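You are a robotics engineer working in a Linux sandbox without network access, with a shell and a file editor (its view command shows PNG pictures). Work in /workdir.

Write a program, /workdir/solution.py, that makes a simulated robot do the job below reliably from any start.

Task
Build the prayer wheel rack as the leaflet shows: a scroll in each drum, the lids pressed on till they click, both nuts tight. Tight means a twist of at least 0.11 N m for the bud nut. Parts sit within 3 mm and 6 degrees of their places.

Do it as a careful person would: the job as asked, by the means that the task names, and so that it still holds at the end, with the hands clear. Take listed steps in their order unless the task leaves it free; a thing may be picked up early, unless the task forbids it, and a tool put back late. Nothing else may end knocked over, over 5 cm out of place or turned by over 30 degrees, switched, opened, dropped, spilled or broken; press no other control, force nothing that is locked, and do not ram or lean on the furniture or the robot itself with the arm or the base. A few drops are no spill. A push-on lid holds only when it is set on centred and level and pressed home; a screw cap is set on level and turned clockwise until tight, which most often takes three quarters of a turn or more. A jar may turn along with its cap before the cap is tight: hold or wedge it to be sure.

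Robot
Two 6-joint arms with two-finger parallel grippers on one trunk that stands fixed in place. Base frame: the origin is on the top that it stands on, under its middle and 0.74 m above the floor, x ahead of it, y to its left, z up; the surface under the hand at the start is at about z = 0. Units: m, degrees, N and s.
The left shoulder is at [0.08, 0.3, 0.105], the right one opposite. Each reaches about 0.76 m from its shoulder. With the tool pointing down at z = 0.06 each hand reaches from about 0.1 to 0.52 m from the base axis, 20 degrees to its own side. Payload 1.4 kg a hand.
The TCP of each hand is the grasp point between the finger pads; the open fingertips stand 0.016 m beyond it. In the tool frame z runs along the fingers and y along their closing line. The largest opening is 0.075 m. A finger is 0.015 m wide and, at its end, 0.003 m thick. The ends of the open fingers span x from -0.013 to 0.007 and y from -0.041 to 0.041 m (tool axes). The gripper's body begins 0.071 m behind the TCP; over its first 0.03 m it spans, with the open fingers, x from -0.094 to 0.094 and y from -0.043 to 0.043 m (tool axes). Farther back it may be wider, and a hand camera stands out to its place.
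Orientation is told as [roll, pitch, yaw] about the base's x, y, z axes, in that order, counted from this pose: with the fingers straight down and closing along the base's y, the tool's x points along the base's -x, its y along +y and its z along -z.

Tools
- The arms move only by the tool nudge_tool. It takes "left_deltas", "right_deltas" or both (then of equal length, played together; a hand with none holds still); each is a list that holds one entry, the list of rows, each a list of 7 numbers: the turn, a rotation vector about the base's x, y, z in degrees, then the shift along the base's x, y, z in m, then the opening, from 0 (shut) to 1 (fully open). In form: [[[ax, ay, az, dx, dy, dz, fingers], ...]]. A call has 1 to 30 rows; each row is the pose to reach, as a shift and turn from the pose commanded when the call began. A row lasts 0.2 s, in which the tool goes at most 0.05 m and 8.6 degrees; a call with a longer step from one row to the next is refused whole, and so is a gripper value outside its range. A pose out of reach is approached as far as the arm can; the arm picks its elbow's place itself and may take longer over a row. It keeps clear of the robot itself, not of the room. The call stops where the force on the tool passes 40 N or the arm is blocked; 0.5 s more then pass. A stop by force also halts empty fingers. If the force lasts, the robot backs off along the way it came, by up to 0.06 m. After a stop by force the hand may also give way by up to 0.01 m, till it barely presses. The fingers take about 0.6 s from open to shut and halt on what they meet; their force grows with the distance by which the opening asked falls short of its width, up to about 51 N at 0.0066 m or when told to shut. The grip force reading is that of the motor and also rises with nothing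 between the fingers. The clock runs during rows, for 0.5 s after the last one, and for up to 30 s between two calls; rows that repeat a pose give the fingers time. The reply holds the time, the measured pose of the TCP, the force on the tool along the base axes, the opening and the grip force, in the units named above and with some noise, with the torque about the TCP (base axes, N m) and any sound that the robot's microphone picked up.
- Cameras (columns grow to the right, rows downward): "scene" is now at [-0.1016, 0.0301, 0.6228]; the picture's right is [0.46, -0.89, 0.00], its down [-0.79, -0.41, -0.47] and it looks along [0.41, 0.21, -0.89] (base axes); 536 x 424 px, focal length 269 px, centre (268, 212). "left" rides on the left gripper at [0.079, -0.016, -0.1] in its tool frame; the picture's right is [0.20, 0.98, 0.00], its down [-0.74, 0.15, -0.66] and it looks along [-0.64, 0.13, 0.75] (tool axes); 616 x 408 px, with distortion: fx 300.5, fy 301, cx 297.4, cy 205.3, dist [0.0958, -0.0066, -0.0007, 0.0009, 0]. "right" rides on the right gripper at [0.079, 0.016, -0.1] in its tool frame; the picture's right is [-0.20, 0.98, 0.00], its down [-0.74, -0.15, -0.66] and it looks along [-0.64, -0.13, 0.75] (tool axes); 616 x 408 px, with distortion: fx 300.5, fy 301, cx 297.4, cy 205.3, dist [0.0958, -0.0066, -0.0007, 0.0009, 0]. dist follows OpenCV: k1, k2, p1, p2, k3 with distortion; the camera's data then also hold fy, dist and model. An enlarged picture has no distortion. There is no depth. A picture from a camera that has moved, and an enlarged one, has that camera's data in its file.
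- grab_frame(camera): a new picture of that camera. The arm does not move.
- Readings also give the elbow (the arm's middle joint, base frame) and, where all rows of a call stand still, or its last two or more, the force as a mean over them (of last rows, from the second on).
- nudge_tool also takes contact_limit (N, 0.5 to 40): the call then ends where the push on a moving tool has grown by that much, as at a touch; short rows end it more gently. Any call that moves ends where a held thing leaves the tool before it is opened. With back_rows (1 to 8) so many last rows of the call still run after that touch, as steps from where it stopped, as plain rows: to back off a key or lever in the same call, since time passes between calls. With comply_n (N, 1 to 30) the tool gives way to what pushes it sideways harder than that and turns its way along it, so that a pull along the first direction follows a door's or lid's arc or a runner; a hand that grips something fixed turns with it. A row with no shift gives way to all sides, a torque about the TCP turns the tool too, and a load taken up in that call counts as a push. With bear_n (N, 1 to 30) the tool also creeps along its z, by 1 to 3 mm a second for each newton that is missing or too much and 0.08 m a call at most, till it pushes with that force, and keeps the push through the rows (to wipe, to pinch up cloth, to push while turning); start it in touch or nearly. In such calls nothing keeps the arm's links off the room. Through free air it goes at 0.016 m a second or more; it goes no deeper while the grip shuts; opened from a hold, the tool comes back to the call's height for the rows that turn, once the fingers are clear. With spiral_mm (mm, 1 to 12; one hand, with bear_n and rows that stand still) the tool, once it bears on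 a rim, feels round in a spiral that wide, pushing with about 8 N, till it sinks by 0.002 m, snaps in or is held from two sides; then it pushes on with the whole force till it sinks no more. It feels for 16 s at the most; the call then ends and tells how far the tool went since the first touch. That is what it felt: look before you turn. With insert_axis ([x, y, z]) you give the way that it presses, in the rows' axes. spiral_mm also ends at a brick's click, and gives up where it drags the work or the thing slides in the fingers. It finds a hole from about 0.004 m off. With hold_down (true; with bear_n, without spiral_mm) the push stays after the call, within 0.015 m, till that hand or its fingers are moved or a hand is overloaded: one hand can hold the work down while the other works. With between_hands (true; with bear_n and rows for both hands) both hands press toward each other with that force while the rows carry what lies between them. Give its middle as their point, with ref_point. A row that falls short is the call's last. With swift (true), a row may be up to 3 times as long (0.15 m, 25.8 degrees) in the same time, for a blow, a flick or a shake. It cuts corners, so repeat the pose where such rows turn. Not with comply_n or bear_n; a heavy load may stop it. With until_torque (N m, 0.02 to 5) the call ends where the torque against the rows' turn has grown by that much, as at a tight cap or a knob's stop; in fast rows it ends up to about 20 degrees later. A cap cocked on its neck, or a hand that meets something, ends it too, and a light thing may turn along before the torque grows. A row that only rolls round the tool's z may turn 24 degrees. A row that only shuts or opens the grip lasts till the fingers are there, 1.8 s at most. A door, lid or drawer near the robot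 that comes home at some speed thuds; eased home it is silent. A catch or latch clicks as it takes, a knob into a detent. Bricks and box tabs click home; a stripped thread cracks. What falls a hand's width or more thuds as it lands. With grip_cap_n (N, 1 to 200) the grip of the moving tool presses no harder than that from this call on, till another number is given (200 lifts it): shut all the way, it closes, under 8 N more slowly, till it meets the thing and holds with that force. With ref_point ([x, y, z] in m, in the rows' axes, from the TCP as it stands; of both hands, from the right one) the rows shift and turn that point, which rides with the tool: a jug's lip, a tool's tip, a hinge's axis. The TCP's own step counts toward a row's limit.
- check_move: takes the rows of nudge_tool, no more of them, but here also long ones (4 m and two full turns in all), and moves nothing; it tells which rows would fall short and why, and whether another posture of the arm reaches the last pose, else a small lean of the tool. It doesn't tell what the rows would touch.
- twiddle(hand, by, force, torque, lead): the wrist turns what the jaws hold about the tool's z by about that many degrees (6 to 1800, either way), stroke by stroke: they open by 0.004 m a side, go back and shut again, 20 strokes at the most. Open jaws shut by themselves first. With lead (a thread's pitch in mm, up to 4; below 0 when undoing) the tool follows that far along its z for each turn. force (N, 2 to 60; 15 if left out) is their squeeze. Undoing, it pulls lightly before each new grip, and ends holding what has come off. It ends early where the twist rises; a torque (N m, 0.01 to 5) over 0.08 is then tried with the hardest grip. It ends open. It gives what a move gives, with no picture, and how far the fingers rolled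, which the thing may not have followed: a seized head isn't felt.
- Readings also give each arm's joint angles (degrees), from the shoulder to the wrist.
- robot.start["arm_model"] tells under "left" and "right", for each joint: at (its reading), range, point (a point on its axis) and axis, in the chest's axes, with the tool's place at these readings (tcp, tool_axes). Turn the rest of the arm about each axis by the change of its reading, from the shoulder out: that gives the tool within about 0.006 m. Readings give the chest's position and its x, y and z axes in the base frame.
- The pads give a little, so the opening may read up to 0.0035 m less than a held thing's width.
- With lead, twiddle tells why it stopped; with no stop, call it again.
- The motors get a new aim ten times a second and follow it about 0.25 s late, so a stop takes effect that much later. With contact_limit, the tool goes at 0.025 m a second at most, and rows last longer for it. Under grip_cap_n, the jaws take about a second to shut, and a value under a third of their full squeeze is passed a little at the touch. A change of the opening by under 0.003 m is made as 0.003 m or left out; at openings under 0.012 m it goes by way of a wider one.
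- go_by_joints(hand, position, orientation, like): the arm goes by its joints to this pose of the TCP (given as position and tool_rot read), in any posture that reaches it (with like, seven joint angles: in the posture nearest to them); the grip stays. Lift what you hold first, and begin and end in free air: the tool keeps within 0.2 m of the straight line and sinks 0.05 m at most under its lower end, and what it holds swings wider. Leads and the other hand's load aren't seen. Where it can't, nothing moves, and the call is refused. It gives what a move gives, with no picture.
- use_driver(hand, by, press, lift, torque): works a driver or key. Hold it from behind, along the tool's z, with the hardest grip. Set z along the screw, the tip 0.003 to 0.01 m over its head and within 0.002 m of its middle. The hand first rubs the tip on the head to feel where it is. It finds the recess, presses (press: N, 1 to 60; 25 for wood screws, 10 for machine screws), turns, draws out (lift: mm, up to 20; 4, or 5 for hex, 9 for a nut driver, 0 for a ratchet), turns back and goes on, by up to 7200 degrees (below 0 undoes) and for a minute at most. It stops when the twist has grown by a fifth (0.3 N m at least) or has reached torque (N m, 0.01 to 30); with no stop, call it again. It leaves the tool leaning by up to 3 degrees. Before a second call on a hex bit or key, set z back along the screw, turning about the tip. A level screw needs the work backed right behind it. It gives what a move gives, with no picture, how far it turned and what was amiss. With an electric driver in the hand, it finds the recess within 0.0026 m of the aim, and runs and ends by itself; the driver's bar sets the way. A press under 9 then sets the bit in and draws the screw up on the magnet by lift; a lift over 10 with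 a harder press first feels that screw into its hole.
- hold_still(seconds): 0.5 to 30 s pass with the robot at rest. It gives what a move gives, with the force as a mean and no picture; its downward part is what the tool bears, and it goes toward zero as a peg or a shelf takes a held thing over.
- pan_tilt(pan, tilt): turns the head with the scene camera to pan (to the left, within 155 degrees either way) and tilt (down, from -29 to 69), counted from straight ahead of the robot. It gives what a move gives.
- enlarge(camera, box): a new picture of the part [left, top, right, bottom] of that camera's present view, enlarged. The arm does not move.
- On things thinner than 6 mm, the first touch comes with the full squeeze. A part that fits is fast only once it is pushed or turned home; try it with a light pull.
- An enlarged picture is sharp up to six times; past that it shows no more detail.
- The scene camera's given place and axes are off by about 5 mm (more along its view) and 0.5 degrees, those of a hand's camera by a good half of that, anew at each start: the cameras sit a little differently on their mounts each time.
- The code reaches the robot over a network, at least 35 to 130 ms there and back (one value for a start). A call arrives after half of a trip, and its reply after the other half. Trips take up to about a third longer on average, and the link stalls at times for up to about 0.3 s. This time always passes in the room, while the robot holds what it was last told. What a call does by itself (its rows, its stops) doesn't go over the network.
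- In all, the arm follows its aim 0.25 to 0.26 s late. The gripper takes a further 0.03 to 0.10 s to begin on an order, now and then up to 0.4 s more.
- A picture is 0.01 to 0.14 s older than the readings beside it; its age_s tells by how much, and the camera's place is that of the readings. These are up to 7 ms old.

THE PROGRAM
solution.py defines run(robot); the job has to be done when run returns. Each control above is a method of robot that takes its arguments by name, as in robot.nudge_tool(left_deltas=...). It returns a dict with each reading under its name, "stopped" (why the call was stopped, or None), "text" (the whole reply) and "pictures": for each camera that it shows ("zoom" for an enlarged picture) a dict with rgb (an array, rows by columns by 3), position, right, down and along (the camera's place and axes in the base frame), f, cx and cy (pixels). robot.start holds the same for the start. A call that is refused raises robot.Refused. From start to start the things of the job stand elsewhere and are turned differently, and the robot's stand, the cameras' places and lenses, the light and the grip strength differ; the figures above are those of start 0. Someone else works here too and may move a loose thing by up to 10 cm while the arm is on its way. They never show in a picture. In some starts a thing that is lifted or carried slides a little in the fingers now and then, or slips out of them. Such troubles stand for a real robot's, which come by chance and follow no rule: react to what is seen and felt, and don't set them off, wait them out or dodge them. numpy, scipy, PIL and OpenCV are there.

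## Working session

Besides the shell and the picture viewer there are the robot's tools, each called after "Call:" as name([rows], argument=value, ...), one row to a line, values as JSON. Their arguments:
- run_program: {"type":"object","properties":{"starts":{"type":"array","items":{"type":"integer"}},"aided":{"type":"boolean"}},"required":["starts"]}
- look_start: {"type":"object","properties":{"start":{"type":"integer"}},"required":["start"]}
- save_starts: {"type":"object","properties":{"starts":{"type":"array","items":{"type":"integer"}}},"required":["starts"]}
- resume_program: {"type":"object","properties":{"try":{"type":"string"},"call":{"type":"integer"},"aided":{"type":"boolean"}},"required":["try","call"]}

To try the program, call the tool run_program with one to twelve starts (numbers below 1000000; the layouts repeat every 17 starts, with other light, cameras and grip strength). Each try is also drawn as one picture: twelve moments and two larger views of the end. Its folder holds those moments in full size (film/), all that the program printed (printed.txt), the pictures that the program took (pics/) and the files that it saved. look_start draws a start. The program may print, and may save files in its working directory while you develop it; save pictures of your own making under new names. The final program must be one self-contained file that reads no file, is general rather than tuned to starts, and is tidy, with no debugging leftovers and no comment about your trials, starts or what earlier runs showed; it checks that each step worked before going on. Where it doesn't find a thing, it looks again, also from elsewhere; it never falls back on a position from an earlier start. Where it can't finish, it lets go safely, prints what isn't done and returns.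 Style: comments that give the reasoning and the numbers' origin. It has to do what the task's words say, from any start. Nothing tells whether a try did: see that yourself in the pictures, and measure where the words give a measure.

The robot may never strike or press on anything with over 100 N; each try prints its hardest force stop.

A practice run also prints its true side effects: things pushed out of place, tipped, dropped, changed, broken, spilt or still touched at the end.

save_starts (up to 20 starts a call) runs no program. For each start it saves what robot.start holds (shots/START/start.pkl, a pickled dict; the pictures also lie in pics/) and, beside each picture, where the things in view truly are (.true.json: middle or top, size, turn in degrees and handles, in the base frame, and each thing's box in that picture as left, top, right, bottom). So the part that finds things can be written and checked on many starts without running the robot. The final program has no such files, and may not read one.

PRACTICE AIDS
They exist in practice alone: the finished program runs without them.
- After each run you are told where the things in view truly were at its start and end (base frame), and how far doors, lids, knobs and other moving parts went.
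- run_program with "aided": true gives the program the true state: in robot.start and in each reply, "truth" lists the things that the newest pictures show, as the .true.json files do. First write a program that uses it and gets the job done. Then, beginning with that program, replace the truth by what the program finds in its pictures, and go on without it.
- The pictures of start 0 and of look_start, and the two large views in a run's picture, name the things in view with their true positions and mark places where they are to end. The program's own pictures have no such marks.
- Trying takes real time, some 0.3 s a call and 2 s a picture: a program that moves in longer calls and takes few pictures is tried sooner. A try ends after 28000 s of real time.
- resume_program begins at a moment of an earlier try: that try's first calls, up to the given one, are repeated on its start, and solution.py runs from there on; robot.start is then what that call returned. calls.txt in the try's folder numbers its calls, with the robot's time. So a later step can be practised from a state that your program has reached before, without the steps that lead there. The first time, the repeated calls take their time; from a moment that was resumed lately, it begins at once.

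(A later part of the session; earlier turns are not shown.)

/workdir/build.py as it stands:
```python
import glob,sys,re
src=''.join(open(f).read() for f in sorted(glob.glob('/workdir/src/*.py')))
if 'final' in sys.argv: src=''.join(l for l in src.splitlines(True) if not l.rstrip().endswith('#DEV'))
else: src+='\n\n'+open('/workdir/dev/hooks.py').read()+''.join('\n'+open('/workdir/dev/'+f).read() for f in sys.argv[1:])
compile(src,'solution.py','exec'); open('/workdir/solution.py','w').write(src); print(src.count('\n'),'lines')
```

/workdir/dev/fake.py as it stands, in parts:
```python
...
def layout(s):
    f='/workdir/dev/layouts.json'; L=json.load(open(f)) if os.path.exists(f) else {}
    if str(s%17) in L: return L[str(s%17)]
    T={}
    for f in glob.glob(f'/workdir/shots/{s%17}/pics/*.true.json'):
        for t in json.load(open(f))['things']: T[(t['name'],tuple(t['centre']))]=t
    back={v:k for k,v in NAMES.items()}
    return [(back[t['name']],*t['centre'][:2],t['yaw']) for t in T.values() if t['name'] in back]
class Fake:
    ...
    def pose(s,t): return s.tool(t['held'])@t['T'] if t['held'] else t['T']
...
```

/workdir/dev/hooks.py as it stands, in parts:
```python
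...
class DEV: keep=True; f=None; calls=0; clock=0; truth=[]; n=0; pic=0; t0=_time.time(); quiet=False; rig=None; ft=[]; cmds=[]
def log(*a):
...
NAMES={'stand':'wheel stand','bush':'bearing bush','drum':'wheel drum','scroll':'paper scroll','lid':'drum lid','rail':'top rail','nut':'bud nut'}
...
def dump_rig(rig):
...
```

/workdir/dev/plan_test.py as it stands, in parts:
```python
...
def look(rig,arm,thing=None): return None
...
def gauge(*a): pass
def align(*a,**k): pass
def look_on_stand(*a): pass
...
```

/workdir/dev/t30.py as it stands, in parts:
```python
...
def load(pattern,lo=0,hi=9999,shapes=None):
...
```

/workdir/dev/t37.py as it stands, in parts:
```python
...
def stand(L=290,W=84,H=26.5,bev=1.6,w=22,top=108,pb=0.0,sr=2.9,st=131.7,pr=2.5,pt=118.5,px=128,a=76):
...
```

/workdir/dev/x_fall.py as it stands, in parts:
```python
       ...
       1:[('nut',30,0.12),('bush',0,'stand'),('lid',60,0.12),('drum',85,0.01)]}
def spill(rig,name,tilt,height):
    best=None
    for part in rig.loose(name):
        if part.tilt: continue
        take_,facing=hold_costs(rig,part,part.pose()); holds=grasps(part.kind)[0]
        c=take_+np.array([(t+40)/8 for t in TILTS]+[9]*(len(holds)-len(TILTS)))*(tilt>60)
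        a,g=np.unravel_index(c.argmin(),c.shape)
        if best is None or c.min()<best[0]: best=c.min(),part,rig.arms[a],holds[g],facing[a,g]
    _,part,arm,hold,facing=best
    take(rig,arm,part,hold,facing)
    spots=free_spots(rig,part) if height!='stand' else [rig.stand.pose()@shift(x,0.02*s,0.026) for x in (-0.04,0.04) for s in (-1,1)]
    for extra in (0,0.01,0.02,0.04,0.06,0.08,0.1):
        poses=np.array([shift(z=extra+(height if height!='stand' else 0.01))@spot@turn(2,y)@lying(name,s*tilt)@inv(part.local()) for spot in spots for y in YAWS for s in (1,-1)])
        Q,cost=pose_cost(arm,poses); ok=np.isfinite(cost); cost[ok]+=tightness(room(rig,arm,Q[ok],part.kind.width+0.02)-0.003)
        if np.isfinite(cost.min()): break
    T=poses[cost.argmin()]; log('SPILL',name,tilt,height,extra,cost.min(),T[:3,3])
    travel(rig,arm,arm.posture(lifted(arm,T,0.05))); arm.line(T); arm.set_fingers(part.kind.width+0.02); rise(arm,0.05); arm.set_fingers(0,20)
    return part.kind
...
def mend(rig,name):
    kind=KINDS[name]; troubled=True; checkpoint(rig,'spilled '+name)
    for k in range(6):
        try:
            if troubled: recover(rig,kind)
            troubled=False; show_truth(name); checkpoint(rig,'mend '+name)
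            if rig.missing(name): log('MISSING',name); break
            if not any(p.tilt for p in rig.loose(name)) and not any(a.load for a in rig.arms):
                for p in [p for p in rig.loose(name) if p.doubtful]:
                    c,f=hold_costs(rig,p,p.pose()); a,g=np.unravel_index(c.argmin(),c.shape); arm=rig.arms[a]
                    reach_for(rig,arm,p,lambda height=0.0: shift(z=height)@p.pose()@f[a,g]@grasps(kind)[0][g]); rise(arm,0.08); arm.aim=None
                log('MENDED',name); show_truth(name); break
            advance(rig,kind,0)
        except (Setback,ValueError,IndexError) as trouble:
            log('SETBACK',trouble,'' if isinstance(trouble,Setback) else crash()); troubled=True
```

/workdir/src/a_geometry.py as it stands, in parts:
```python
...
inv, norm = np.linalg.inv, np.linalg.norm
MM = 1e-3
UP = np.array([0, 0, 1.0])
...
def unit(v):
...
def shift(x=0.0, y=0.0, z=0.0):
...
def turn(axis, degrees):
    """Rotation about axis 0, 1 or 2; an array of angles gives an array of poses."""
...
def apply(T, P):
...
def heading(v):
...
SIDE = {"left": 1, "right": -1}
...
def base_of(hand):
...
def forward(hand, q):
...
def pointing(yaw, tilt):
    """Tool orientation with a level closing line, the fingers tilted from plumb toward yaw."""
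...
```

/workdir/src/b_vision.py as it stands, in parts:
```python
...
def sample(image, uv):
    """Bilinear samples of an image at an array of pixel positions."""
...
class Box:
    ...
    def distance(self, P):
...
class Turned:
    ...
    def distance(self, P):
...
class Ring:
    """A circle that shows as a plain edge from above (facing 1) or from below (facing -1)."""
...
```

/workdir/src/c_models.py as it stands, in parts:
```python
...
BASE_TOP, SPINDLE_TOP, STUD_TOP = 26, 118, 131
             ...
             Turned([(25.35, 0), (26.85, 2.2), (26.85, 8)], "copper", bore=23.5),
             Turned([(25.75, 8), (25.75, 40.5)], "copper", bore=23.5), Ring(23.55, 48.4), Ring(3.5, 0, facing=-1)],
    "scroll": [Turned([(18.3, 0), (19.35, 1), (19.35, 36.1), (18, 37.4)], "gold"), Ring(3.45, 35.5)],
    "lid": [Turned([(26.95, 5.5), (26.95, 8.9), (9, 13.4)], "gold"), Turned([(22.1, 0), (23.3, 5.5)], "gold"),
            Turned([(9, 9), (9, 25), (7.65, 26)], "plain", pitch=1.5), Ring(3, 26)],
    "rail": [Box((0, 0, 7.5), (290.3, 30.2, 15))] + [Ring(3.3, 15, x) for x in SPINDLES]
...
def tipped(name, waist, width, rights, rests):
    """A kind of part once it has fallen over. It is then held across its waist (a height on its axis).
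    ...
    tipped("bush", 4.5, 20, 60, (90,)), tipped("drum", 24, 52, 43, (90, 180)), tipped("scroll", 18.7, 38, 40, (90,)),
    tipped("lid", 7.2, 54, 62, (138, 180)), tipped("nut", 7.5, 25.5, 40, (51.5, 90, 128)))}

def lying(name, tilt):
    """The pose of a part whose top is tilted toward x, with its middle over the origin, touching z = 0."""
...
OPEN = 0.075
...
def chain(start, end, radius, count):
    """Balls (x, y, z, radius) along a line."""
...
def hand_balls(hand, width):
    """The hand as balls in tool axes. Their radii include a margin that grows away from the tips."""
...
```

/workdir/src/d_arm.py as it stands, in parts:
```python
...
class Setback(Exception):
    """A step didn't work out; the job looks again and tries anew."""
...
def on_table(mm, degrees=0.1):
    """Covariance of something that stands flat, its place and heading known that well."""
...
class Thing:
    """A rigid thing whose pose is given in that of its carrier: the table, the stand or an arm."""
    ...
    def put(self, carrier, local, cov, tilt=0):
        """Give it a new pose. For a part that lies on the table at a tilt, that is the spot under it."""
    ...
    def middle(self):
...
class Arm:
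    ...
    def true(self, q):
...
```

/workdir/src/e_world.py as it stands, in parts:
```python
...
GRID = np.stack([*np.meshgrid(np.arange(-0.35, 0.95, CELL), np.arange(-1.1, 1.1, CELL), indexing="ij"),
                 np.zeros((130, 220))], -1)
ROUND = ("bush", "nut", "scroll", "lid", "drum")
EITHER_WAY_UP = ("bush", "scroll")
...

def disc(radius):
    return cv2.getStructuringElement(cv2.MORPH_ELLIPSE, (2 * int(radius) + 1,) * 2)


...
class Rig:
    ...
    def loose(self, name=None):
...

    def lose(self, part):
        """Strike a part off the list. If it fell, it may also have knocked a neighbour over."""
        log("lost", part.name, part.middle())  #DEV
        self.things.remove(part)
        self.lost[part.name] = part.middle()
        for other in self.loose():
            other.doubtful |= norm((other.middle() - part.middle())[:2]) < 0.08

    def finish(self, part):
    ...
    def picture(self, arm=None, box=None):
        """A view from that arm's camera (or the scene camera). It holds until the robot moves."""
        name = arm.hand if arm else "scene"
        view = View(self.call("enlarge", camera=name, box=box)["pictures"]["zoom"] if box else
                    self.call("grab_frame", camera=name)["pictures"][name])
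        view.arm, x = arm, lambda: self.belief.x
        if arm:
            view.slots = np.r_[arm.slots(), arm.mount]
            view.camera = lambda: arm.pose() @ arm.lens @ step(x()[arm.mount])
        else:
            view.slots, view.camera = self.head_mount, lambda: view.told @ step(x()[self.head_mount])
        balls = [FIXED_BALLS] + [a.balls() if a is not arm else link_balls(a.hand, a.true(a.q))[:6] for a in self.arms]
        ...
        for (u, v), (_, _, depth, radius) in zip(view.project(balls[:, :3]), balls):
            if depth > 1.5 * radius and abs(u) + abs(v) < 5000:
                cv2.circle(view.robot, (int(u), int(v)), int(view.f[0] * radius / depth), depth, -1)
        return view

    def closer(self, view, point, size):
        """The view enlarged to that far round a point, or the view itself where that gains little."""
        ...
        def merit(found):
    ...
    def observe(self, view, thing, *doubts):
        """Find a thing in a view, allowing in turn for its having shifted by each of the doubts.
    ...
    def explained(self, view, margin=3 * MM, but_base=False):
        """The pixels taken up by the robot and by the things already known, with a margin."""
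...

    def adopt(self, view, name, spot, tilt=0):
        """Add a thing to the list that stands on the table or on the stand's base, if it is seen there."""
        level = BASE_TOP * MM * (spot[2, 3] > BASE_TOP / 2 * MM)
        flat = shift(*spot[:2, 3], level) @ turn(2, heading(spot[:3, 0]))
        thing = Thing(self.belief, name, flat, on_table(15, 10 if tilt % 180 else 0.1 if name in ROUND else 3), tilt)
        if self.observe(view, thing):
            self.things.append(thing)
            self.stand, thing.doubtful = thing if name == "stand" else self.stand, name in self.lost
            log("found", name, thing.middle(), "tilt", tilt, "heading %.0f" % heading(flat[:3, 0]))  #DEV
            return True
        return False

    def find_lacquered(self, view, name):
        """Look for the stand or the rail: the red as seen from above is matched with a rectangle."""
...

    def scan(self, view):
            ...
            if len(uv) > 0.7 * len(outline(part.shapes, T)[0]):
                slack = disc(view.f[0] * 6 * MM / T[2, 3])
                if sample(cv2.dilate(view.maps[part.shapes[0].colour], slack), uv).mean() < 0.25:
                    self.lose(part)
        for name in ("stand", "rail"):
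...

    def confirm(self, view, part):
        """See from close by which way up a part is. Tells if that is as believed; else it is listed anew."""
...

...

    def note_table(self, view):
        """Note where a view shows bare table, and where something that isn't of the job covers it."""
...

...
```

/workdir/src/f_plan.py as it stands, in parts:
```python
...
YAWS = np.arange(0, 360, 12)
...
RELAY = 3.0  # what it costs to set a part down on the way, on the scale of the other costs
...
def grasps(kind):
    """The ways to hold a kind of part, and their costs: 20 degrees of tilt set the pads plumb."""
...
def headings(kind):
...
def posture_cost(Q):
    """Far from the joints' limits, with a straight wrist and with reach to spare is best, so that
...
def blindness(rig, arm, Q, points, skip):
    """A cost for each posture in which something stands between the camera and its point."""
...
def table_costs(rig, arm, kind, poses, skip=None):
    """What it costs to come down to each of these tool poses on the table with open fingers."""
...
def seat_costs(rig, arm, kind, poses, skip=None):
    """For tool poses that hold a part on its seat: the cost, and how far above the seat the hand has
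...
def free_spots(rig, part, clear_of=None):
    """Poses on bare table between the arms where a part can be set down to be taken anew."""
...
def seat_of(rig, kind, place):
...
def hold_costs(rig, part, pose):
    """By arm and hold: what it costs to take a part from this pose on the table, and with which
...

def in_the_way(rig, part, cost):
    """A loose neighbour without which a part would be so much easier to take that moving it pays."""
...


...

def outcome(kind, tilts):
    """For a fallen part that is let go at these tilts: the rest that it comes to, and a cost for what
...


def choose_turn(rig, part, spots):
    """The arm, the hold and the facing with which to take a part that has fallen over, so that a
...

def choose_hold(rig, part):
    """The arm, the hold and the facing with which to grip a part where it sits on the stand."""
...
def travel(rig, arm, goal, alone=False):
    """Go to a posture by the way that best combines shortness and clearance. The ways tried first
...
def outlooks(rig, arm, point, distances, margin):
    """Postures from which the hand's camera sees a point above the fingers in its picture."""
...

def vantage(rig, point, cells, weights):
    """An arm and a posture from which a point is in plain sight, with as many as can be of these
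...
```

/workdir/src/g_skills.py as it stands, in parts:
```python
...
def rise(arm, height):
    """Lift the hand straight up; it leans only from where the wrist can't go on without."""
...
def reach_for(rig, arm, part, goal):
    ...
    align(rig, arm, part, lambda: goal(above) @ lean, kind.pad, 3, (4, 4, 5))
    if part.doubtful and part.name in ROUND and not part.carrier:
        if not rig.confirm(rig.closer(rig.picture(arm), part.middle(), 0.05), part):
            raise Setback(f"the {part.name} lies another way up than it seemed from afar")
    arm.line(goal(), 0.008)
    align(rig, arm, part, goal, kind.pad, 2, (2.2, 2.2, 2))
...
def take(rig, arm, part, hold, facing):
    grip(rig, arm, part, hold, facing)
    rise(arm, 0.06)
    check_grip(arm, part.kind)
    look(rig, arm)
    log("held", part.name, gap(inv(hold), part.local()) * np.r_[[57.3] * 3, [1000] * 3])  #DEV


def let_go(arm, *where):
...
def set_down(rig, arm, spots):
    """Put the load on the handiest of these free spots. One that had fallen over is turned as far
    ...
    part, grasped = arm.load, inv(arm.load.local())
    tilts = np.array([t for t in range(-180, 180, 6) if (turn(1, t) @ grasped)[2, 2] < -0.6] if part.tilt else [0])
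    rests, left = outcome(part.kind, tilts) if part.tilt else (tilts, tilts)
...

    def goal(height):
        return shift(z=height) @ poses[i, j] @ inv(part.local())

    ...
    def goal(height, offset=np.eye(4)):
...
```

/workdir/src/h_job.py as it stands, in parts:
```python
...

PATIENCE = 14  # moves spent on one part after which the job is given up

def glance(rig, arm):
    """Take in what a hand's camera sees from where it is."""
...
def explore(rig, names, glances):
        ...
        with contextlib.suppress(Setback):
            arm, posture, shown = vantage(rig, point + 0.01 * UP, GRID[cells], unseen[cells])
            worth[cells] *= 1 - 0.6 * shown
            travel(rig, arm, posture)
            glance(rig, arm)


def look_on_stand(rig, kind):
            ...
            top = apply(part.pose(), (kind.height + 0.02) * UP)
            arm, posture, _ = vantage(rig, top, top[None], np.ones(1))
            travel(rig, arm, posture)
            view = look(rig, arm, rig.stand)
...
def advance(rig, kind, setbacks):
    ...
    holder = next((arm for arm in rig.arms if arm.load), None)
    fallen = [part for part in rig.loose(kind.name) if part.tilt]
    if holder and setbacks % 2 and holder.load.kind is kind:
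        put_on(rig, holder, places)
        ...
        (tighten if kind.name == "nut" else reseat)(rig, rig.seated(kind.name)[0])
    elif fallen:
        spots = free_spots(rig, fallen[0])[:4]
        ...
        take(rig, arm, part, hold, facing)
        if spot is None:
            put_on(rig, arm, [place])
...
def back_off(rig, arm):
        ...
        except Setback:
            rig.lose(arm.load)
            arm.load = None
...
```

```bash
cd /workdir; cat > /tmp/e3.py <<'E'
import sys; sys.path.insert(0,'/workdir/dev'); from ed import *
# models
sub('c_models','Ring(23.55, 48.4), Ring(3.5, 0, facing=-1)]','Ring(23.55, 48.4), Ring(3, 0, facing=-1)]')
sub('c_models','''"plain", pitch=1.5), Ring(3, 26)],''','''"plain", pitch=1.5), Ring(3, 26), Ring(3, 0, facing=-1)],''')
sub('c_models','''tipped("lid", 7.2, 54, 62, (138, 180)), tipped("nut", 7.5, 25.5, 40, (51.5, 90, 128)))}''','''tipped("lid", 7.2, 54, 58, (90, 138, 180)), tipped("nut", 7.5, 25.5, 38, (90, 128)))}''')
# world
sub('e_world','''cv2.circle(view.robot, (int(u), int(v)), int(view.f[0] * radius / depth), depth, -1)''','''cv2.circle(view.robot, (int(u), int(v)), int(1.15 * view.f[0] * radius / depth), depth, -1)''')
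sub('e_world','''            if depth > 1.5 * radius and abs(u) + abs(v) < 5000:
''','''            if depth > 1.5 * radius and abs(u) + abs(v) < 5000:  # the links' corners stand out a little
''')
sub('e_world','''                slack = disc(view.f[0] * 6 * MM / T[2, 3])
                if sample(cv2.dilate(view.maps[part.shapes[0].colour], slack), uv).mean() < 0.25:
''','''                own = cv2.dilate(view.maps[part.shapes[0].colour], disc(view.f[0] * 6 * MM / T[2, 3]))
                if sample(own, uv).mean() < 0.25 and sample(view.maps["wood"] + view.maps["red"], uv).mean() > 0.7:
''')
sub('e_world','''            other.doubtful |= norm((other.middle() - part.middle())[:2]) < 0.08
''','''            other.doubtful |= other.name in ROUND and fell and norm((other.middle() - part.middle())[:2]) < 0.08
''')
sub('e_world','def lose(self, part):','def lose(self, part, fell=False):')
sub('h_job','rig.lose(arm.load)','rig.lose(arm.load, fell=True)')
cut('e_world','    def adopt(','    def find_lacquered','''    def adopt(self, view, name, spot, tilt=0):
        """Add a thing to the list that stands on the table or on the stand's base, if it is seen there."""
        cov = on_table(15, 10 if tilt % 180 else 0.1 if name in ROUND else 3)
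        thing = Thing(self.belief, name, settled(spot), cov, tilt)
        if self.observe(view, thing):
            self.things.append(thing)
            self.stand, thing.doubtful = thing if name == "stand" else self.stand, name in self.lost and name in ROUND
            log("found", name, thing.middle(), "tilt", tilt, "heading %.0f" % heading(spot[:3, 0]))  #DEV
            return True
        return False

''')
sub('e_world','def disc(radius):','''def settled(T):
    """A pose made level, and set on the table or on the stand's base, whichever is nearer."""
    return shift(*T[:2, 3], BASE_TOP * MM * (T[2, 3] > BASE_TOP / 2 * MM)) @ turn(2, heading(T[:3, 0]))


def disc(radius):''')
cut('e_world','    def confirm(','    def note_table','''    def rests_seen(self, view, part):
        """The matches, at all of its rests, for a part that is already on the list."""
        self.things.remove(part)
        view.fresh = ~self.explained(view, MM, True)
        keep_view(self, view, part)  #DEV
        matches = self.matches(view, part.name, part.middle(), True)
        self.things.append(part)
        return matches

''')
# plan
cut('f_plan','def in_the_way(','def outcome(','''def clearings(rig, part, cost, reckon):
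    """Ways to move a loose neighbour without which a part's cost, as reckon() gives it, would be so
    much less that this pays. Each is given as for cheapest."""
    for other in rig.loose() if cost > RELAY + 1 else ():
        near = other.shapes[0].distance(apply(inv(other.pose()), part.pose()[:3, 3])) < 0.13
        if near and other is not part and not other.tilt:
            rig.things.remove(other)
            without = reckon()
            rig.things.append(other)
            if without + RELAY < cost:
                take, facing = hold_costs(rig, other, other.pose())
                return [(take + hold_costs(rig, other, spot)[0], facing, other, spot)
                        for spot in free_spots(rig, other, clear_of=part)]
    return []


def cheapest(rig, options):
    """Of options (costs by arm and hold, facings, part, spot) the best, as (arm, part, hold, facing, spot)."""
    total, facing, part, spot = min(options, key=lambda option: option[0].min())
    a, g = np.unravel_index(total.argmin(), total.shape)
    log("PLAN", part.name, part.pose()[:3, 3], rig.arms[a].hand, "grasp", g, "facing %.0f lean %.0f" % (heading(facing[a, g][:, 0]), 57.3 * facing[a, g][2, 1]), "cost %.2f" % total.min(), None if spot is None else spot[:2, 3])  #DEV
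    if not np.isfinite(total.min()):
        raise Setback(f"no arm can take the {part.name} to its place")
    return rig.arms[a], part, grasps(part.kind)[0][g], facing[a, g], spot


def choose(rig, parts, places):
    """Which place to fill next, and what to take for it and how: (place, arm, part, hold, facing, spot).
    The tool's pose in the part's axes is facing @ hold. With a spot the part is only set down there:
    it is in the way of another one, or no single hold suits both the table and the stand."""
    kind = parts[0].kind
    takes, facings = zip(*(hold_costs(rig, part, part.pose()) for part in parts))
    holds, liking = grasps(kind)
    gives = [np.array([seat_costs(rig, arm, kind, seat_of(rig, kind, place) @ headings(kind) @ holds[:, None])[0].min(1)
                       for arm in rig.arms]) for place in places]
    direct = np.array([[(take + give).min() for give in gives] for take in takes])
    relayed = np.array([[take.min() + (give + liking).min() + RELAY for give in gives] for take in takes])
    costs = np.minimum(np.minimum(direct, relayed), 99)
    count = min(costs.shape)
    pairs = min((list(zip(p, s)) for p in itertools.combinations(range(len(parts)), count)
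                 for s in itertools.permutations(range(len(places)), count)), key=lambda pairs: sum(costs[p] for p in pairs))
    i, j = min(pairs, key=lambda pair: costs[pair])
    part = parts[i]
    options = [(takes[i] + gives[j], facings[i], part, None)]
    for spot in free_spots(rig, part) if relayed[i, j] < direct[i, j] else ():
        there = hold_costs(rig, part, spot)[0]
        options.append((takes[i] + there + (there + gives[j]).min() + RELAY, facings[i], part, spot))
    options += clearings(rig, part, takes[i].min(), lambda: hold_costs(rig, part, part.pose())[0].min())
    log("choose", part.name, places[j], "take %.2f give %.2f" % (takes[i].min(), gives[j].min()))  #DEV
    return places[j], *cheapest(rig, options)


''')
cut('f_plan','def choose_turn(','def choose_hold(','''def landings(rig, arm, part, poses):
    """For tool poses at which a part that is being turned touches the table: how much higher it has
    to be let go for the tilted hand to stay clear, and what that costs."""
    balls = hand_balls(arm.hand, OPEN)
    balls = balls[balls[:, 3] > 5 * MM]
    drops = np.maximum(6 * MM - (apply(poses, balls[:, :3])[..., 2] - balls[:, 3]).min(-1), 0)
    raised = poses + drops[..., None, None] * (shift(z=1) - np.eye(4))
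    return drops, table_costs(rig, arm, part.kind, raised, part) + (drops / 0.02) ** 2


def choose_turn(rig, part):
    """How to take a part that has fallen over, so that a swing of the hand about the fingers' closing
    line brings it nearest to upright: (arm, part, hold, facing, spots). A neighbour may have to go first."""
    kind, pad, spots = part.kind, shift(*-part.kind.pad), free_spots(rig, part)[:4]
    slants, tilts = np.arange(-180, 180, 6), np.arange(-54, 61, 6)  # of the fingers: to its axis, to the plumb
    holds, facings = shift(z=kind.waist) @ pointing(0, slants) @ pad, turn(2, (0, 180) if part.tilt % 180 else YAWS)
    poses = part.pose() @ facings @ holds[:, None]

    def takes():
        costs, downward = np.full((2,) + poses.shape[:2], np.inf), poses[..., 2, 2] < -0.6
        costs[:, downward] = [table_costs(rig, arm, kind, poses[downward], part) for arm in rig.arms]
        return costs

    take = takes()
    aside = clearings(rig, part, take.min(), lambda: takes().min())
    if aside:
        *move, spot = cheapest(rig, aside)
        return *move, [spot]
    ends = np.array([spot @ shift(z=max(kind.waist, 0.011)) @ pointing(YAWS, tilts[:, None]) @ pad for spot in spots])
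    give = np.array([landings(rig, arm, part, ends)[1].min((0, 2)) for arm in rig.arms])
    total = take + (give[:, None] + outcome(kind, slants[:, None] - tilts)[1]).min(2)[..., None]
    a, g, h = np.unravel_index(total.argmin(), total.shape)
    log("TURN", part.name, part.middle(), part.tilt, rig.arms[a].hand, "cost %.2f take %.2f" % (total.min(), take[a, g, h]), "slant", slants[g], "facing", h)  #DEV
    if not np.isfinite(total.min()):
        raise Setback(f"no arm can get at the {part.name} that has fallen over")
    return rig.arms[a], part, holds[g], facings[h], spots


''')
cut('f_plan','def vantage(',None,'''def vantage(rig, point, distances, merit):
    """An arm and a posture from which a point is in plain sight; merit rates an array of camera poses."""
    for arm in rig.arms[::1 if point[1] > 0 else -1]:
        Q = outlooks(rig, arm, point, distances, 0.04) if not arm.load else []
        if len(Q):
            cost = 0.1 * posture_cost(Q) + 0.2 * blindness(rig, arm, Q, np.tile(point, (len(Q), 1)), None)
            return arm, Q[np.argmax(merit(forward(arm.hand, arm.true(Q)) @ arm.lens) - cost)]
    raise Setback("no hand can look there")


def coverage(cameras, points):
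    """How well each camera pose shows each point: above the fingers, and steeply, as less is then hidden."""
    x, y, depth = np.moveaxis(apply(inv(cameras), points), -1, 0)
    shown = (np.abs(x) < 0.9 * depth) & (np.abs(y / depth + 0.3) < 0.3) & (depth < 0.6)
    return shown * unit(cameras[..., None, :3, 3] - points)[..., 2] ** 2
''')
# skills
sub('g_skills','''    if part.doubtful and part.name in ROUND and not part.carrier:
        if not rig.confirm(rig.closer(rig.picture(arm), part.middle(), 0.05), part):
            raise Setback(f"the {part.name} lies another way up than it seemed from afar")
''','')
sub('g_skills','def align(','''def inspect(rig, part):
    """See from three sides which way up a part is, for from one side several rests can look alike."""
    def novelty(cameras):  # best from other sides than before, and from about half way up
        rays = unit(cameras[:, :3, 3] - part.middle())
        return -np.max([rays @ ray for ray in sights] + [0.5 * np.abs(rays[:, 2] - 0.7)], 0)

    def support(match):
        def alike(spot, tilt):
            cosine = spot[:3, 0] @ match[2][:3, 0] if tilt % 180 else 1
            return tilt == match[3] and (abs(cosine) if part.name in EITHER_WAY_UP else cosine) > 0.85

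        return sum(max([0] + [m[0] - 1 for m in ballot if alike(*m[2:])]) for ballot in ballots) + 0.05 * (not match[3])

    sights, ballots = [], []
    for _ in range(3):
        arm, posture = vantage(rig, part.middle(), (0.17, 0.22, 0.3), novelty)
        travel(rig, arm, posture)
        view = rig.closer(rig.picture(arm), part.middle(), 0.06)
        sights.append(unit(view.camera()[:3, 3] - part.middle()))
        ballots.append(rig.rests_seen(view, part))
    best = max(itertools.chain(*ballots), key=lambda match: support(match) + 0.01 * match[0], default=None)
    log("INSPECT", part.name, part.middle(), "was", part.tilt, np.array(sights), sorted({(round(float(support(m)), 2), m[3], int(round(heading(m[2][:3, 0]), -1))) for m in itertools.chain(*ballots)}, reverse=True)[:7])  #DEV
    if not best or support(best) < 0.4:
        rig.lose(part)
        raise Setback(f"the {part.name} isn't made out from close by")
    part.put(None, settled(best[2]), on_table(6, 8 if best[3] % 180 else 0.1), best[3])
    part.doubtful = False
    rig.observe(view, part)


def align(''')
cut('g_skills','    tilts = np.array([t for t in range(-180, 180, 6)','    def goal(height):\n        return shift(z=height) @ poses[i, j]','''    tilts = np.array([t for t in range(-180, 180, 6) if (turn(1, t) @ grasped)[2, 2] < -0.45] if part.tilt else [0])
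    flats = np.reshape([spot @ headings(part.kind) for spot in spots], (-1, 1, 4, 4))
    poses = flats @ np.array([lying(part.name, tilt) for tilt in tilts])
    if part.tilt:
        (rests, left), (drops, costs) = outcome(part.kind, tilts), landings(rig, arm, part, poses @ grasped)
        inward = (unit(poses[..., :2, 2]) * unit(base_of(arm.hand)[:2] - poses[..., :2, 3])).sum(-1)
        costs += left + 0.75 * (1 - inward) * (rests % 180 > 0)
        poses[..., 2, 3] += drops
    else:
        rests, costs = tilts, table_costs(rig, arm, part.kind, shift(z=2 * MM) @ poses @ grasped)
    if not np.isfinite(costs).any():
        raise Setback(f"the {part.name} can't be set down as it is held")
    i, j = np.unravel_index(costs.argmin(), costs.shape)

''')
sub('g_skills','''    rise(arm, 0.06)
    look(rig, arm, part)


def gauge''','''    rise(arm, 0.06)
    if not part.doubtful:
        look(rig, arm, part)


def gauge''')
# job
sub('h_job','''            arm, posture, shown = vantage(rig, point + 0.01 * UP, GRID[cells], unseen[cells])
            worth[cells] *= 1 - 0.6 * shown
            travel(rig, arm, posture)
            glance(rig, arm)
''','''            arm, posture = vantage(rig, point + 0.01 * UP, (0.22, 0.3, 0.42, 0.56),
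                                   lambda cameras: coverage(cameras, GRID[cells]) @ unseen[cells] / unseen[cells].sum())
            travel(rig, arm, posture)
            worth[cells] *= 1 - 0.6 * (coverage(arm.pose() @ arm.lens, GRID[cells]) > 0)
            glance(rig, arm)
''')
sub('h_job','''            arm, posture, _ = vantage(rig, top, top[None], np.ones(1))
''','''            arm, posture = vantage(rig, top, (0.22, 0.3), lambda cameras: coverage(cameras, top[None])[:, 0])
''')
cut('h_job','    fallen = [part for part in rig.loose(kind.name) if part.tilt]','    if holder and setbacks','''    doubtful = [part for part in rig.loose(kind.name) if part.doubtful]
    fallen = [part for part in rig.loose(kind.name) if part.tilt]
''')
sub('h_job','if holder and setbacks % 2 and holder.load.kind is kind:','if holder and setbacks % 2 and holder.load.kind is kind:')
cut('h_job','    elif fallen:','        if spot is None:','''    elif doubtful:
        inspect(rig, doubtful[0])
    elif fallen:
        arm, *how, spots = choose_turn(rig, fallen[0])
        take(rig, arm, *how)
        set_down(rig, arm, spots)
    elif rig.loose(kind.name):
        place, arm, *how, spot = choose(rig, rig.loose(kind.name), places)
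        take(rig, arm, *how)
''')
sub('h_job','PATIENCE = 14','PATIENCE = 24')
s=open('/workdir/dev/hooks.py').read()
s+='''def keep_view(rig,view,part):
    if DEV.quiet: return
    _os.makedirs('insp',exist_ok=True); pic=dict(view.picture); pic['rgb']=cv2.imencode('.png',pic['rgb'])[1]
    T=[t for t in DEV.truth if t['name']==NAMES[part.name]]
    _pk.dump((pic,rig.arms.index(view.arm),dump_rig(rig),part.name,part.middle(),T),open('insp/%04d.pkl'%DEV.calls,'wb'))
'''
open('/workdir/dev/hooks.py','w').write(s)
s=open('/workdir/dev/x_fall.py').read()
a=s.index("            if not any(p.tilt for p in rig.loose(name))"); b=s.index("                log('MENDED'")
s=s[:a]+"            if not any(p.tilt or p.doubtful for p in rig.loose(name)) and not any(a.load for a in rig.arms):\n"+s[b:]
s=s.replace("for k in range(6):","for k in range(10):")
open('/workdir/dev/x_fall.py','w').write(s)
E
python /tmp/e3.py && python build.py x_fall.py; export OMP_NUM_THREADS=1 OPENBLAS_NUM_THREADS=1; (timeout 550 python dev/fake.py 19 > /tmp/f19.txt 2>&1 &  timeout 550 python dev/fake.py 26 > /tmp/f26.txt 2>&1; wait); cat /tmp/f19.txt /tmp/f26.txt | tail -30; for n in 19 26; do grep -E -A2 "INSPECT" fake/$n/log.txt | grep -E "^ \[.*\]\]" | cut -c1-200 | head -0;  grep -E "SPILL|SETBACK|MEND|MISSING|INSPECT|\]\] \[|TURN|set down|found.*tilt [1-9]|lost" fake/$n/log.txt | sed 's/np.float64//g' | cut -c1-200 ; echo; done
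```

```text
2418 lines
put nut [0.333 0.24  0.062] tilt 84 rest 90
put nut [0.421 0.06  0.014] tilt 17 rest 0
put drum [0.152 0.181 0.042] tilt 85 rest 90
put drum [ 0.12  -0.002  0.03 ] tilt 17 rest 0
put bush [0.181 0.209 0.052] tilt 84 rest 90
put bush [0.271 0.059 0.006] tilt 30 rest 0
put lid [0.331 0.239 0.112] tilt 115 rest 90
put lid [ 0.361 -0.001  0.014] tilt 12 rest 0
put scroll [0.331 0.24  0.03 ] tilt 84 rest 90
put scroll [ 0.42  -0.091  0.018] tilt 168 rest 0
clock 517 calls 653 real 107
put nut [ 0.387 -0.095  0.139] tilt 30 rest 0
put bush [0.355 0.185 0.041] tilt 0 rest 0
put lid [0.42  0.058 0.15 ] tilt 60 rest 0
put drum [ 0.328 -0.125  0.042] tilt 86 rest 90
put drum [ 0.36  -0.001  0.03 ] tilt 169 rest 90
put drum [ 0.24  -0.092  0.026] tilt 6 rest 0
clock 502 calls 667 real 103
  93   55.8 SPILL nut 84 0.01 0.04 0.06837736261984365 [0.3275 0.2355 0.0686]
 104   68.8 lost nut [0.3318 0.2447 0.1383]
 116   78.6 found nut [0.3329 0.2414 0.013 ] tilt 90 heading -120
 138   96.4 INSPECT nut [0.3328 0.2414 0.013 ] was 90 [[-0.71  0.07  0.71]
 [-0.18 -0.8   0.58]] [(2.45, 90, -120), (0.93, 90, 60), (0.85, 90, 100), (0.7, 90, -80), (0.41, 128, 40), (0.41, 128, 30)]
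 138   96.4 TURN nut [0.333  0.2397 0.0129] 90 left cost 2.03 take 0.95 slant 60 facing 0
 167  118.0 set down nut [0.4216 0.0595 0.0146] off [ 1.69 -0.58 -1.53] tilt 18 rest 0 cost 1.11
 187  135.0 INSPECT nut [0.4217 0.0594 0.0135] was 0 [[-0.61  0.34  0.72]
 [ 0.38  0.82  0.43]] [(2.68, 0, 0), (0.49, 128, 60), (0.49, 128, 40), (0.44, 128, 120), (0.44, 90, -20), (0.44, 90, -40), (0.4, 128, 20)]
 187  135.0 MENDED nut
 210  154.8 SPILL drum 84 0.01 0 0.07302247197080476 [0.1479 0.1599 0.0392]
 219  163.8 lost drum [0.152  0.1892 0.1129]
 228  172.8 found drum [0.1517 0.1819 0.0269] tilt 90 heading -96
 249  186.2 INSPECT drum [0.1517 0.1819 0.0269] was 90 [[-0.55  0.15  0.82]
 [-0.55  0.15  0.82]] [(2.63, 90, -100), (2.28, 90, 80)]
 249  186.2 TURN drum [0.1531 0.1809 0.0268] 90 left cost 1.68 take 0.34 slant 66 facing 0
 276  203.0 set down drum [ 0.1208 -0.0017  0.0303] off [ 0.81 -2.01 -0.47] tilt 18 rest 0 cost 1.24
 299  227.8 INSPECT drum [ 0.1208 -0.002   0.024 ] was 0 [[-0.16 -0.69  0.71]
 [ 0.47 -0.66  0.58]] [(2.69, 0, 0), (2.34, 180, 0)]
 299  227.8 MENDED drum
 317  238.6 SPILL bush 84 0.005 0.04 0.3202545384554647 [0.1756 0.1965 0.0609]
 326  248.6 lost bush [0.1799 0.2129 0.1186]
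 338  258.6 found bush [0.1808 0.2093 0.01  ] tilt 90 heading 72
 360  277.2 INSPECT bush [0.3736 0.1881 0.0045] was 0 [[-0.68  0.22  0.7 ]
 [ 0.2   0.88  0.43]] [(2.64, 0, 0), (0.68, 90, 160), (0.68, 90, -20), (0.36, 90, 80)]
 375  288.2 INSPECT bush [0.1808 0.2093 0.01  ] was 90 [[-0.57 -0.07  0.82]
 [-0.23 -0.13  0.97]] [(2.54, 90, 70)]
 375  288.2 TURN bush [0.1815 0.2085 0.01  ] 90 left cost 2.07 take 0.35 slant -108 facing 1
 402  306.2 set down bush [0.2708 0.0599 0.0063] off [ 0.75 -0.09 -2.62] tilt -150 rest 0 cost 1.79
 422  322.8 INSPECT bush [0.2707 0.0599 0.0045] was 0 [[-0.52  0.46  0.72]
 [-0.22 -0.53  0.82]] [(2.64, 0, 0), (0.61, 90, 140), (0.6, 90, 70), (0.6, 90, 40)]
 422  322.8 MENDED bush
 443  336.8 SPILL lid 115 0.01 0.08 0.12155268372537459 [0.3204 0.2234 0.1102]
 456  354.0 lost lid [0.3301 0.2415 0.1854]
 467  364.2 found lid [0.3306 0.2399 0.027 ] tilt 90 heading -120
 490  382.2 INSPECT lid [0.3306 0.2399 0.027 ] was 90 [[-0.7   0.07  0.71]
 [ 0.14  0.69  0.71]] [(2.62, 90, -120), (0.47, 90, 60)]
 490  382.2 TURN lid [0.3304 0.239  0.027 ] 90 left cost 2.05 take 0.95 slant 54 facing 0
 517  399.8 set down lid [ 0.3605 -0.0001  0.0143] off [ 0.56 -0.13 -3.03] tilt 12 rest 0 cost 1.06
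 540  425.4 INSPECT lid [ 0.3606 -0.0001  0.013 ] was 0 [[-0.53 -0.46  0.71]
 [ 0.01  0.26  0.97]] [(2.68, 0, 0), (1.42, 180, 0)]
 540  425.4 MENDED lid
 558  432.8 SPILL scroll 84 0.01 0 0.08705785545517908 [0.3199 0.2225 0.0382]
 567  444.2 lost scroll [0.3313 0.2451 0.0976]
 577  453.4 found scroll [0.3302 0.2407 0.0194] tilt 90 heading 60
 599  471.6 INSPECT scroll [0.3302 0.2407 0.0194] was 90 [[-0.7   0.07  0.71]
 [ 0.01 -0.7   0.71]] [(2.65, 90, 60)]
 599  471.6 TURN scroll [0.3307 0.2399 0.0194] 90 left cost 1.56 take 0.81 slant 54 facing 0
 626  490.8 set down scroll [ 0.4194 -0.0901  0.018 ] off [-0.57 -0.09 -3.85] tilt 12 rest 0 cost 0.74
 647  511.2 INSPECT scroll [ 0.4194 -0.0901  0.0185] was 0 [[-0.53 -0.46  0.72]
 [ 0.08  0.08  0.99]] [(2.7, 0, 0), (0.41, 90, 50), (0.41, 90, 40)]
 647  511.2 MENDED scroll

  82   48.1 SPILL nut 30 0.12 0 0.000650530115365616 [ 0.3849 -0.0842  0.1388]
  91   57.9 lost nut [ 0.3932 -0.0945  0.1911]
 120   84.3 INSPECT nut [ 0.3879 -0.0926  0.0135] was 0 [[-0.6  -0.33  0.73]
 [ 0.39 -0.81  0.44]] [(2.67, 0, 0), (0.43, 90, 40), (0.43, 90, 20), (0.36, 90, -60), (0.36, 90, -70), (0.35, 90, -160), (0.31, 90, 120)]
 120   84.3 MENDED nut
 143  100.1 SPILL bush 0 stand 0 1.2070506618427852 [0.3526 0.1884 0.0552]
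 152  111.3 lost bush [0.3573 0.1874 0.0962]
 184  135.5 INSPECT bush [0.3336 0.1773 0.0305] was 0 [[-0.67  0.21  0.72]
 [ 0.04  0.12  0.99]] []
 184  135.5 lost bush [0.3336 0.1773 0.0305]
 184  135.5 SETBACK the bush isn't made out from close by 
 213  155.3 INSPECT bush [0.3339 0.1816 0.0305] was 0 [[-0.53  0.46  0.71]
 [ 0.09 -0.04  0.99]] []
 213  155.3 lost bush [0.3339 0.1816 0.0305]
 213  155.3 SETBACK the bush isn't made out from close by 
 241  176.3 INSPECT bush [0.3337 0.1774 0.0305] was 0 [[-0.67  0.21  0.72]
 [ 0.05  0.12  0.99]] []
 241  176.3 lost bush [0.3337 0.1774 0.0305]
 241  176.3 SETBACK the bush isn't made out from close by 
 270  196.1 INSPECT bush [0.334  0.1816 0.0305] was 0 [[-0.53  0.46  0.71]
 [ 0.1  -0.04  0.99]] []
 270  196.1 lost bush [0.334  0.1816 0.0305]
 270  196.1 SETBACK the bush isn't made out from close by 
 298  217.1 INSPECT bush [0.3338 0.1774 0.0305] was 0 [[-0.67  0.21  0.72]
 [ 0.05  0.12  0.99]] []
 298  217.1 lost bush [0.3338 0.1774 0.0305]
 298  217.1 SETBACK the bush isn't made out from close by 
 327  236.9 INSPECT bush [0.3341 0.1817 0.0305] was 0 [[-0.52  0.46  0.72]
 [ 0.1  -0.04  0.99]] []
 327  236.9 lost bush [0.3341 0.1817 0.0305]
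 327  236.9 SETBACK the bush isn't made out from close by 
 355  258.1 INSPECT bush [0.3339 0.1774 0.0305] was 0 [[-0.67  0.21  0.72]
 [ 0.05  0.12  0.99]] []
 355  258.1 lost bush [0.3339 0.1774 0.0305]
 355  258.1 SETBACK the bush isn't made out from close by 
 384  277.9 INSPECT bush [0.3342 0.1817 0.0305] was 0 [[-0.52  0.46  0.71]
 [ 0.1  -0.04  0.99]] []
 384  277.9 lost bush [0.3342 0.1817 0.0305]
 384  277.9 SETBACK the bush isn't made out from close by 
 412  298.9 INSPECT bush [0.334  0.1775 0.0305] was 0 [[-0.67  0.21  0.72]
 [ 0.05  0.12  0.99]] []
 412  298.9 lost bush [0.334  0.1775 0.0305]
 412  298.9 SETBACK the bush isn't made out from close by 
 443  320.9 INSPECT bush [0.3343 0.1817 0.0305] was 0 [[-0.67  0.21  0.72]
 [ 0.1  -0.04  0.99]] []
 443  320.9 lost bush [0.3343 0.1817 0.0305]
 443  320.9 SETBACK the bush isn't made out from close by 
 464  335.1 SPILL lid 60 0.12 0 0.011864453334058802 [0.4077 0.0462 0.1513]
 473  343.1 lost lid [0.4221 0.0617 0.2164]
 506  369.5 INSPECT lid [0.4201 0.0603 0.013 ] was 0 [[-0.52  0.46  0.72]
 [ 0.14  0.21  0.97]] [(2.67, 0, 0), (0.77, 180, 0)]
 506  369.5 MENDED lid
 524  381.1 SPILL drum 85 0.01 0 0.10067956319075744 [ 0.3205 -0.1035  0.0401]
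 535  394.3 lost drum [ 0.3356 -0.1284  0.1098]
 545  402.7 found drum [ 0.3293 -0.123   0.0269] tilt 90 heading 120
 550  405.7 TURN drum [ 0.3293 -0.123   0.0269] 90 right cost 2.12 take 0.89 slant 60 facing 0
 577  423.9 set down drum [0.3613 0.0027 0.0297] off [1.61 3.01 0.88] tilt 12 rest 0 cost 1.13
 609  449.9 INSPECT drum [0.3616 0.003  0.024 ] was 0 [[-0.52  0.46  0.72]
 [-0.86 -0.26  0.44]] [(2.61, 90, -140), (2.61, 90, -150), (2.34, 90, 40)]
 609  449.9 TURN drum [0.3622 0.0008 0.0268] 90 left cost 1.53 take 1.10 slant 48 facing 0
 636  469.5 set down drum [ 0.2412 -0.0912  0.0257] off [ 1.34 -1.36 -0.85] tilt 6 rest 0 cost 0.40
 659  493.7 INSPECT drum [ 0.2413 -0.0914  0.024 ] was 0 [[-0.53 -0.46  0.71]
 [ 0.37 -0.82  0.44]] [(2.66, 0, 0), (2.33, 180, 0), (0.0, 90, 20)]
 659  493.7 MENDED drum
```

```bash
cd /workdir; cat > /tmp/e4.py <<'E'
import sys; sys.path.insert(0,'/workdir/dev'); from ed import *
cut('f_plan','def vantage(','def coverage(','''def vantage(rig, point, distances, merit):
    """An arm and a posture from which a point is in plain sight; merit rates an array of camera poses."""
    options = []
    for arm in rig.arms:
        Q = outlooks(rig, arm, point, distances, 0.04) if not arm.load else []
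        if len(Q):
            cost = 0.1 * posture_cost(Q) + 0.2 * blindness(rig, arm, Q, np.tile(point, (len(Q), 1)), None)
            cost += 0.15 * (point[1] * SIDE[arm.hand] < 0) - merit(forward(arm.hand, arm.true(Q)) @ arm.lens)
            options.append((cost.min(), arm, Q[cost.argmin()]))
    if not options:
        raise Setback("no hand can look there")
    return min(options, key=lambda option: option[0])[1:]


''')
s=open('/workdir/dev/x_fall.py').read()
a=s.index("TESTS="); b=s.index("def spill")
s="TESTS={0:[('nut',84,0.01),('lid',115,0.01),('drum',5,0.13),('nut',5,0.13)],\n       1:[('nut',10,0.12),('drum',85,0.01),('lid',20,0.13),('scroll',10,0.13),('bush',84,0.003)]}\n"+s[b:]
open('/workdir/dev/x_fall.py','w').write(s)
E
python /tmp/e4.py && python build.py x_fall.py; export OMP_NUM_THREADS=1 OPENBLAS_NUM_THREADS=1; (timeout 550 python dev/fake.py 19 > /tmp/f19.txt 2>&1 &  timeout 550 python dev/fake.py 26 > /tmp/f26.txt 2>&1; wait); cat /tmp/f19.txt /tmp/f26.txt | tail -30; grep -h SETBACK fake/19/log.txt fake/26/log.txt | cut -c1-300
```

```text
2422 lines
put nut [0.333 0.24  0.062] tilt 84 rest 90
put nut [0.421 0.059 0.013] tilt 17 rest 0
put lid [ 0.361 -0.001  0.116] tilt 115 rest 90
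put lid [0.241 0.179 0.015] tilt 12 rest 0
put drum [ 0.242 -0.002  0.162] tilt 6 rest 0
put nut [0.302 0.24  0.146] tilt 5 rest 0
clock 383 calls 452 real 82
put nut [ 0.208 -0.001  0.142] tilt 11 rest 0
put drum [ 0.419 -0.094  0.041] tilt 86 rest 90
put drum [0.36  0.057 0.032] tilt 163 rest 90
put drum [ 0.421 -0.093  0.028] tilt 11 rest 0
put lid [ 0.421 -0.241  0.152] tilt 20 rest 0
put scroll [ 0.331 -0.121  0.153] tilt 10 rest 0
put bush [0.269 0.028 0.054] tilt 84 rest 90
put bush [ 0.179 -0.211  0.006] tilt 24 rest 0
clock 469 calls 548 real 88
```

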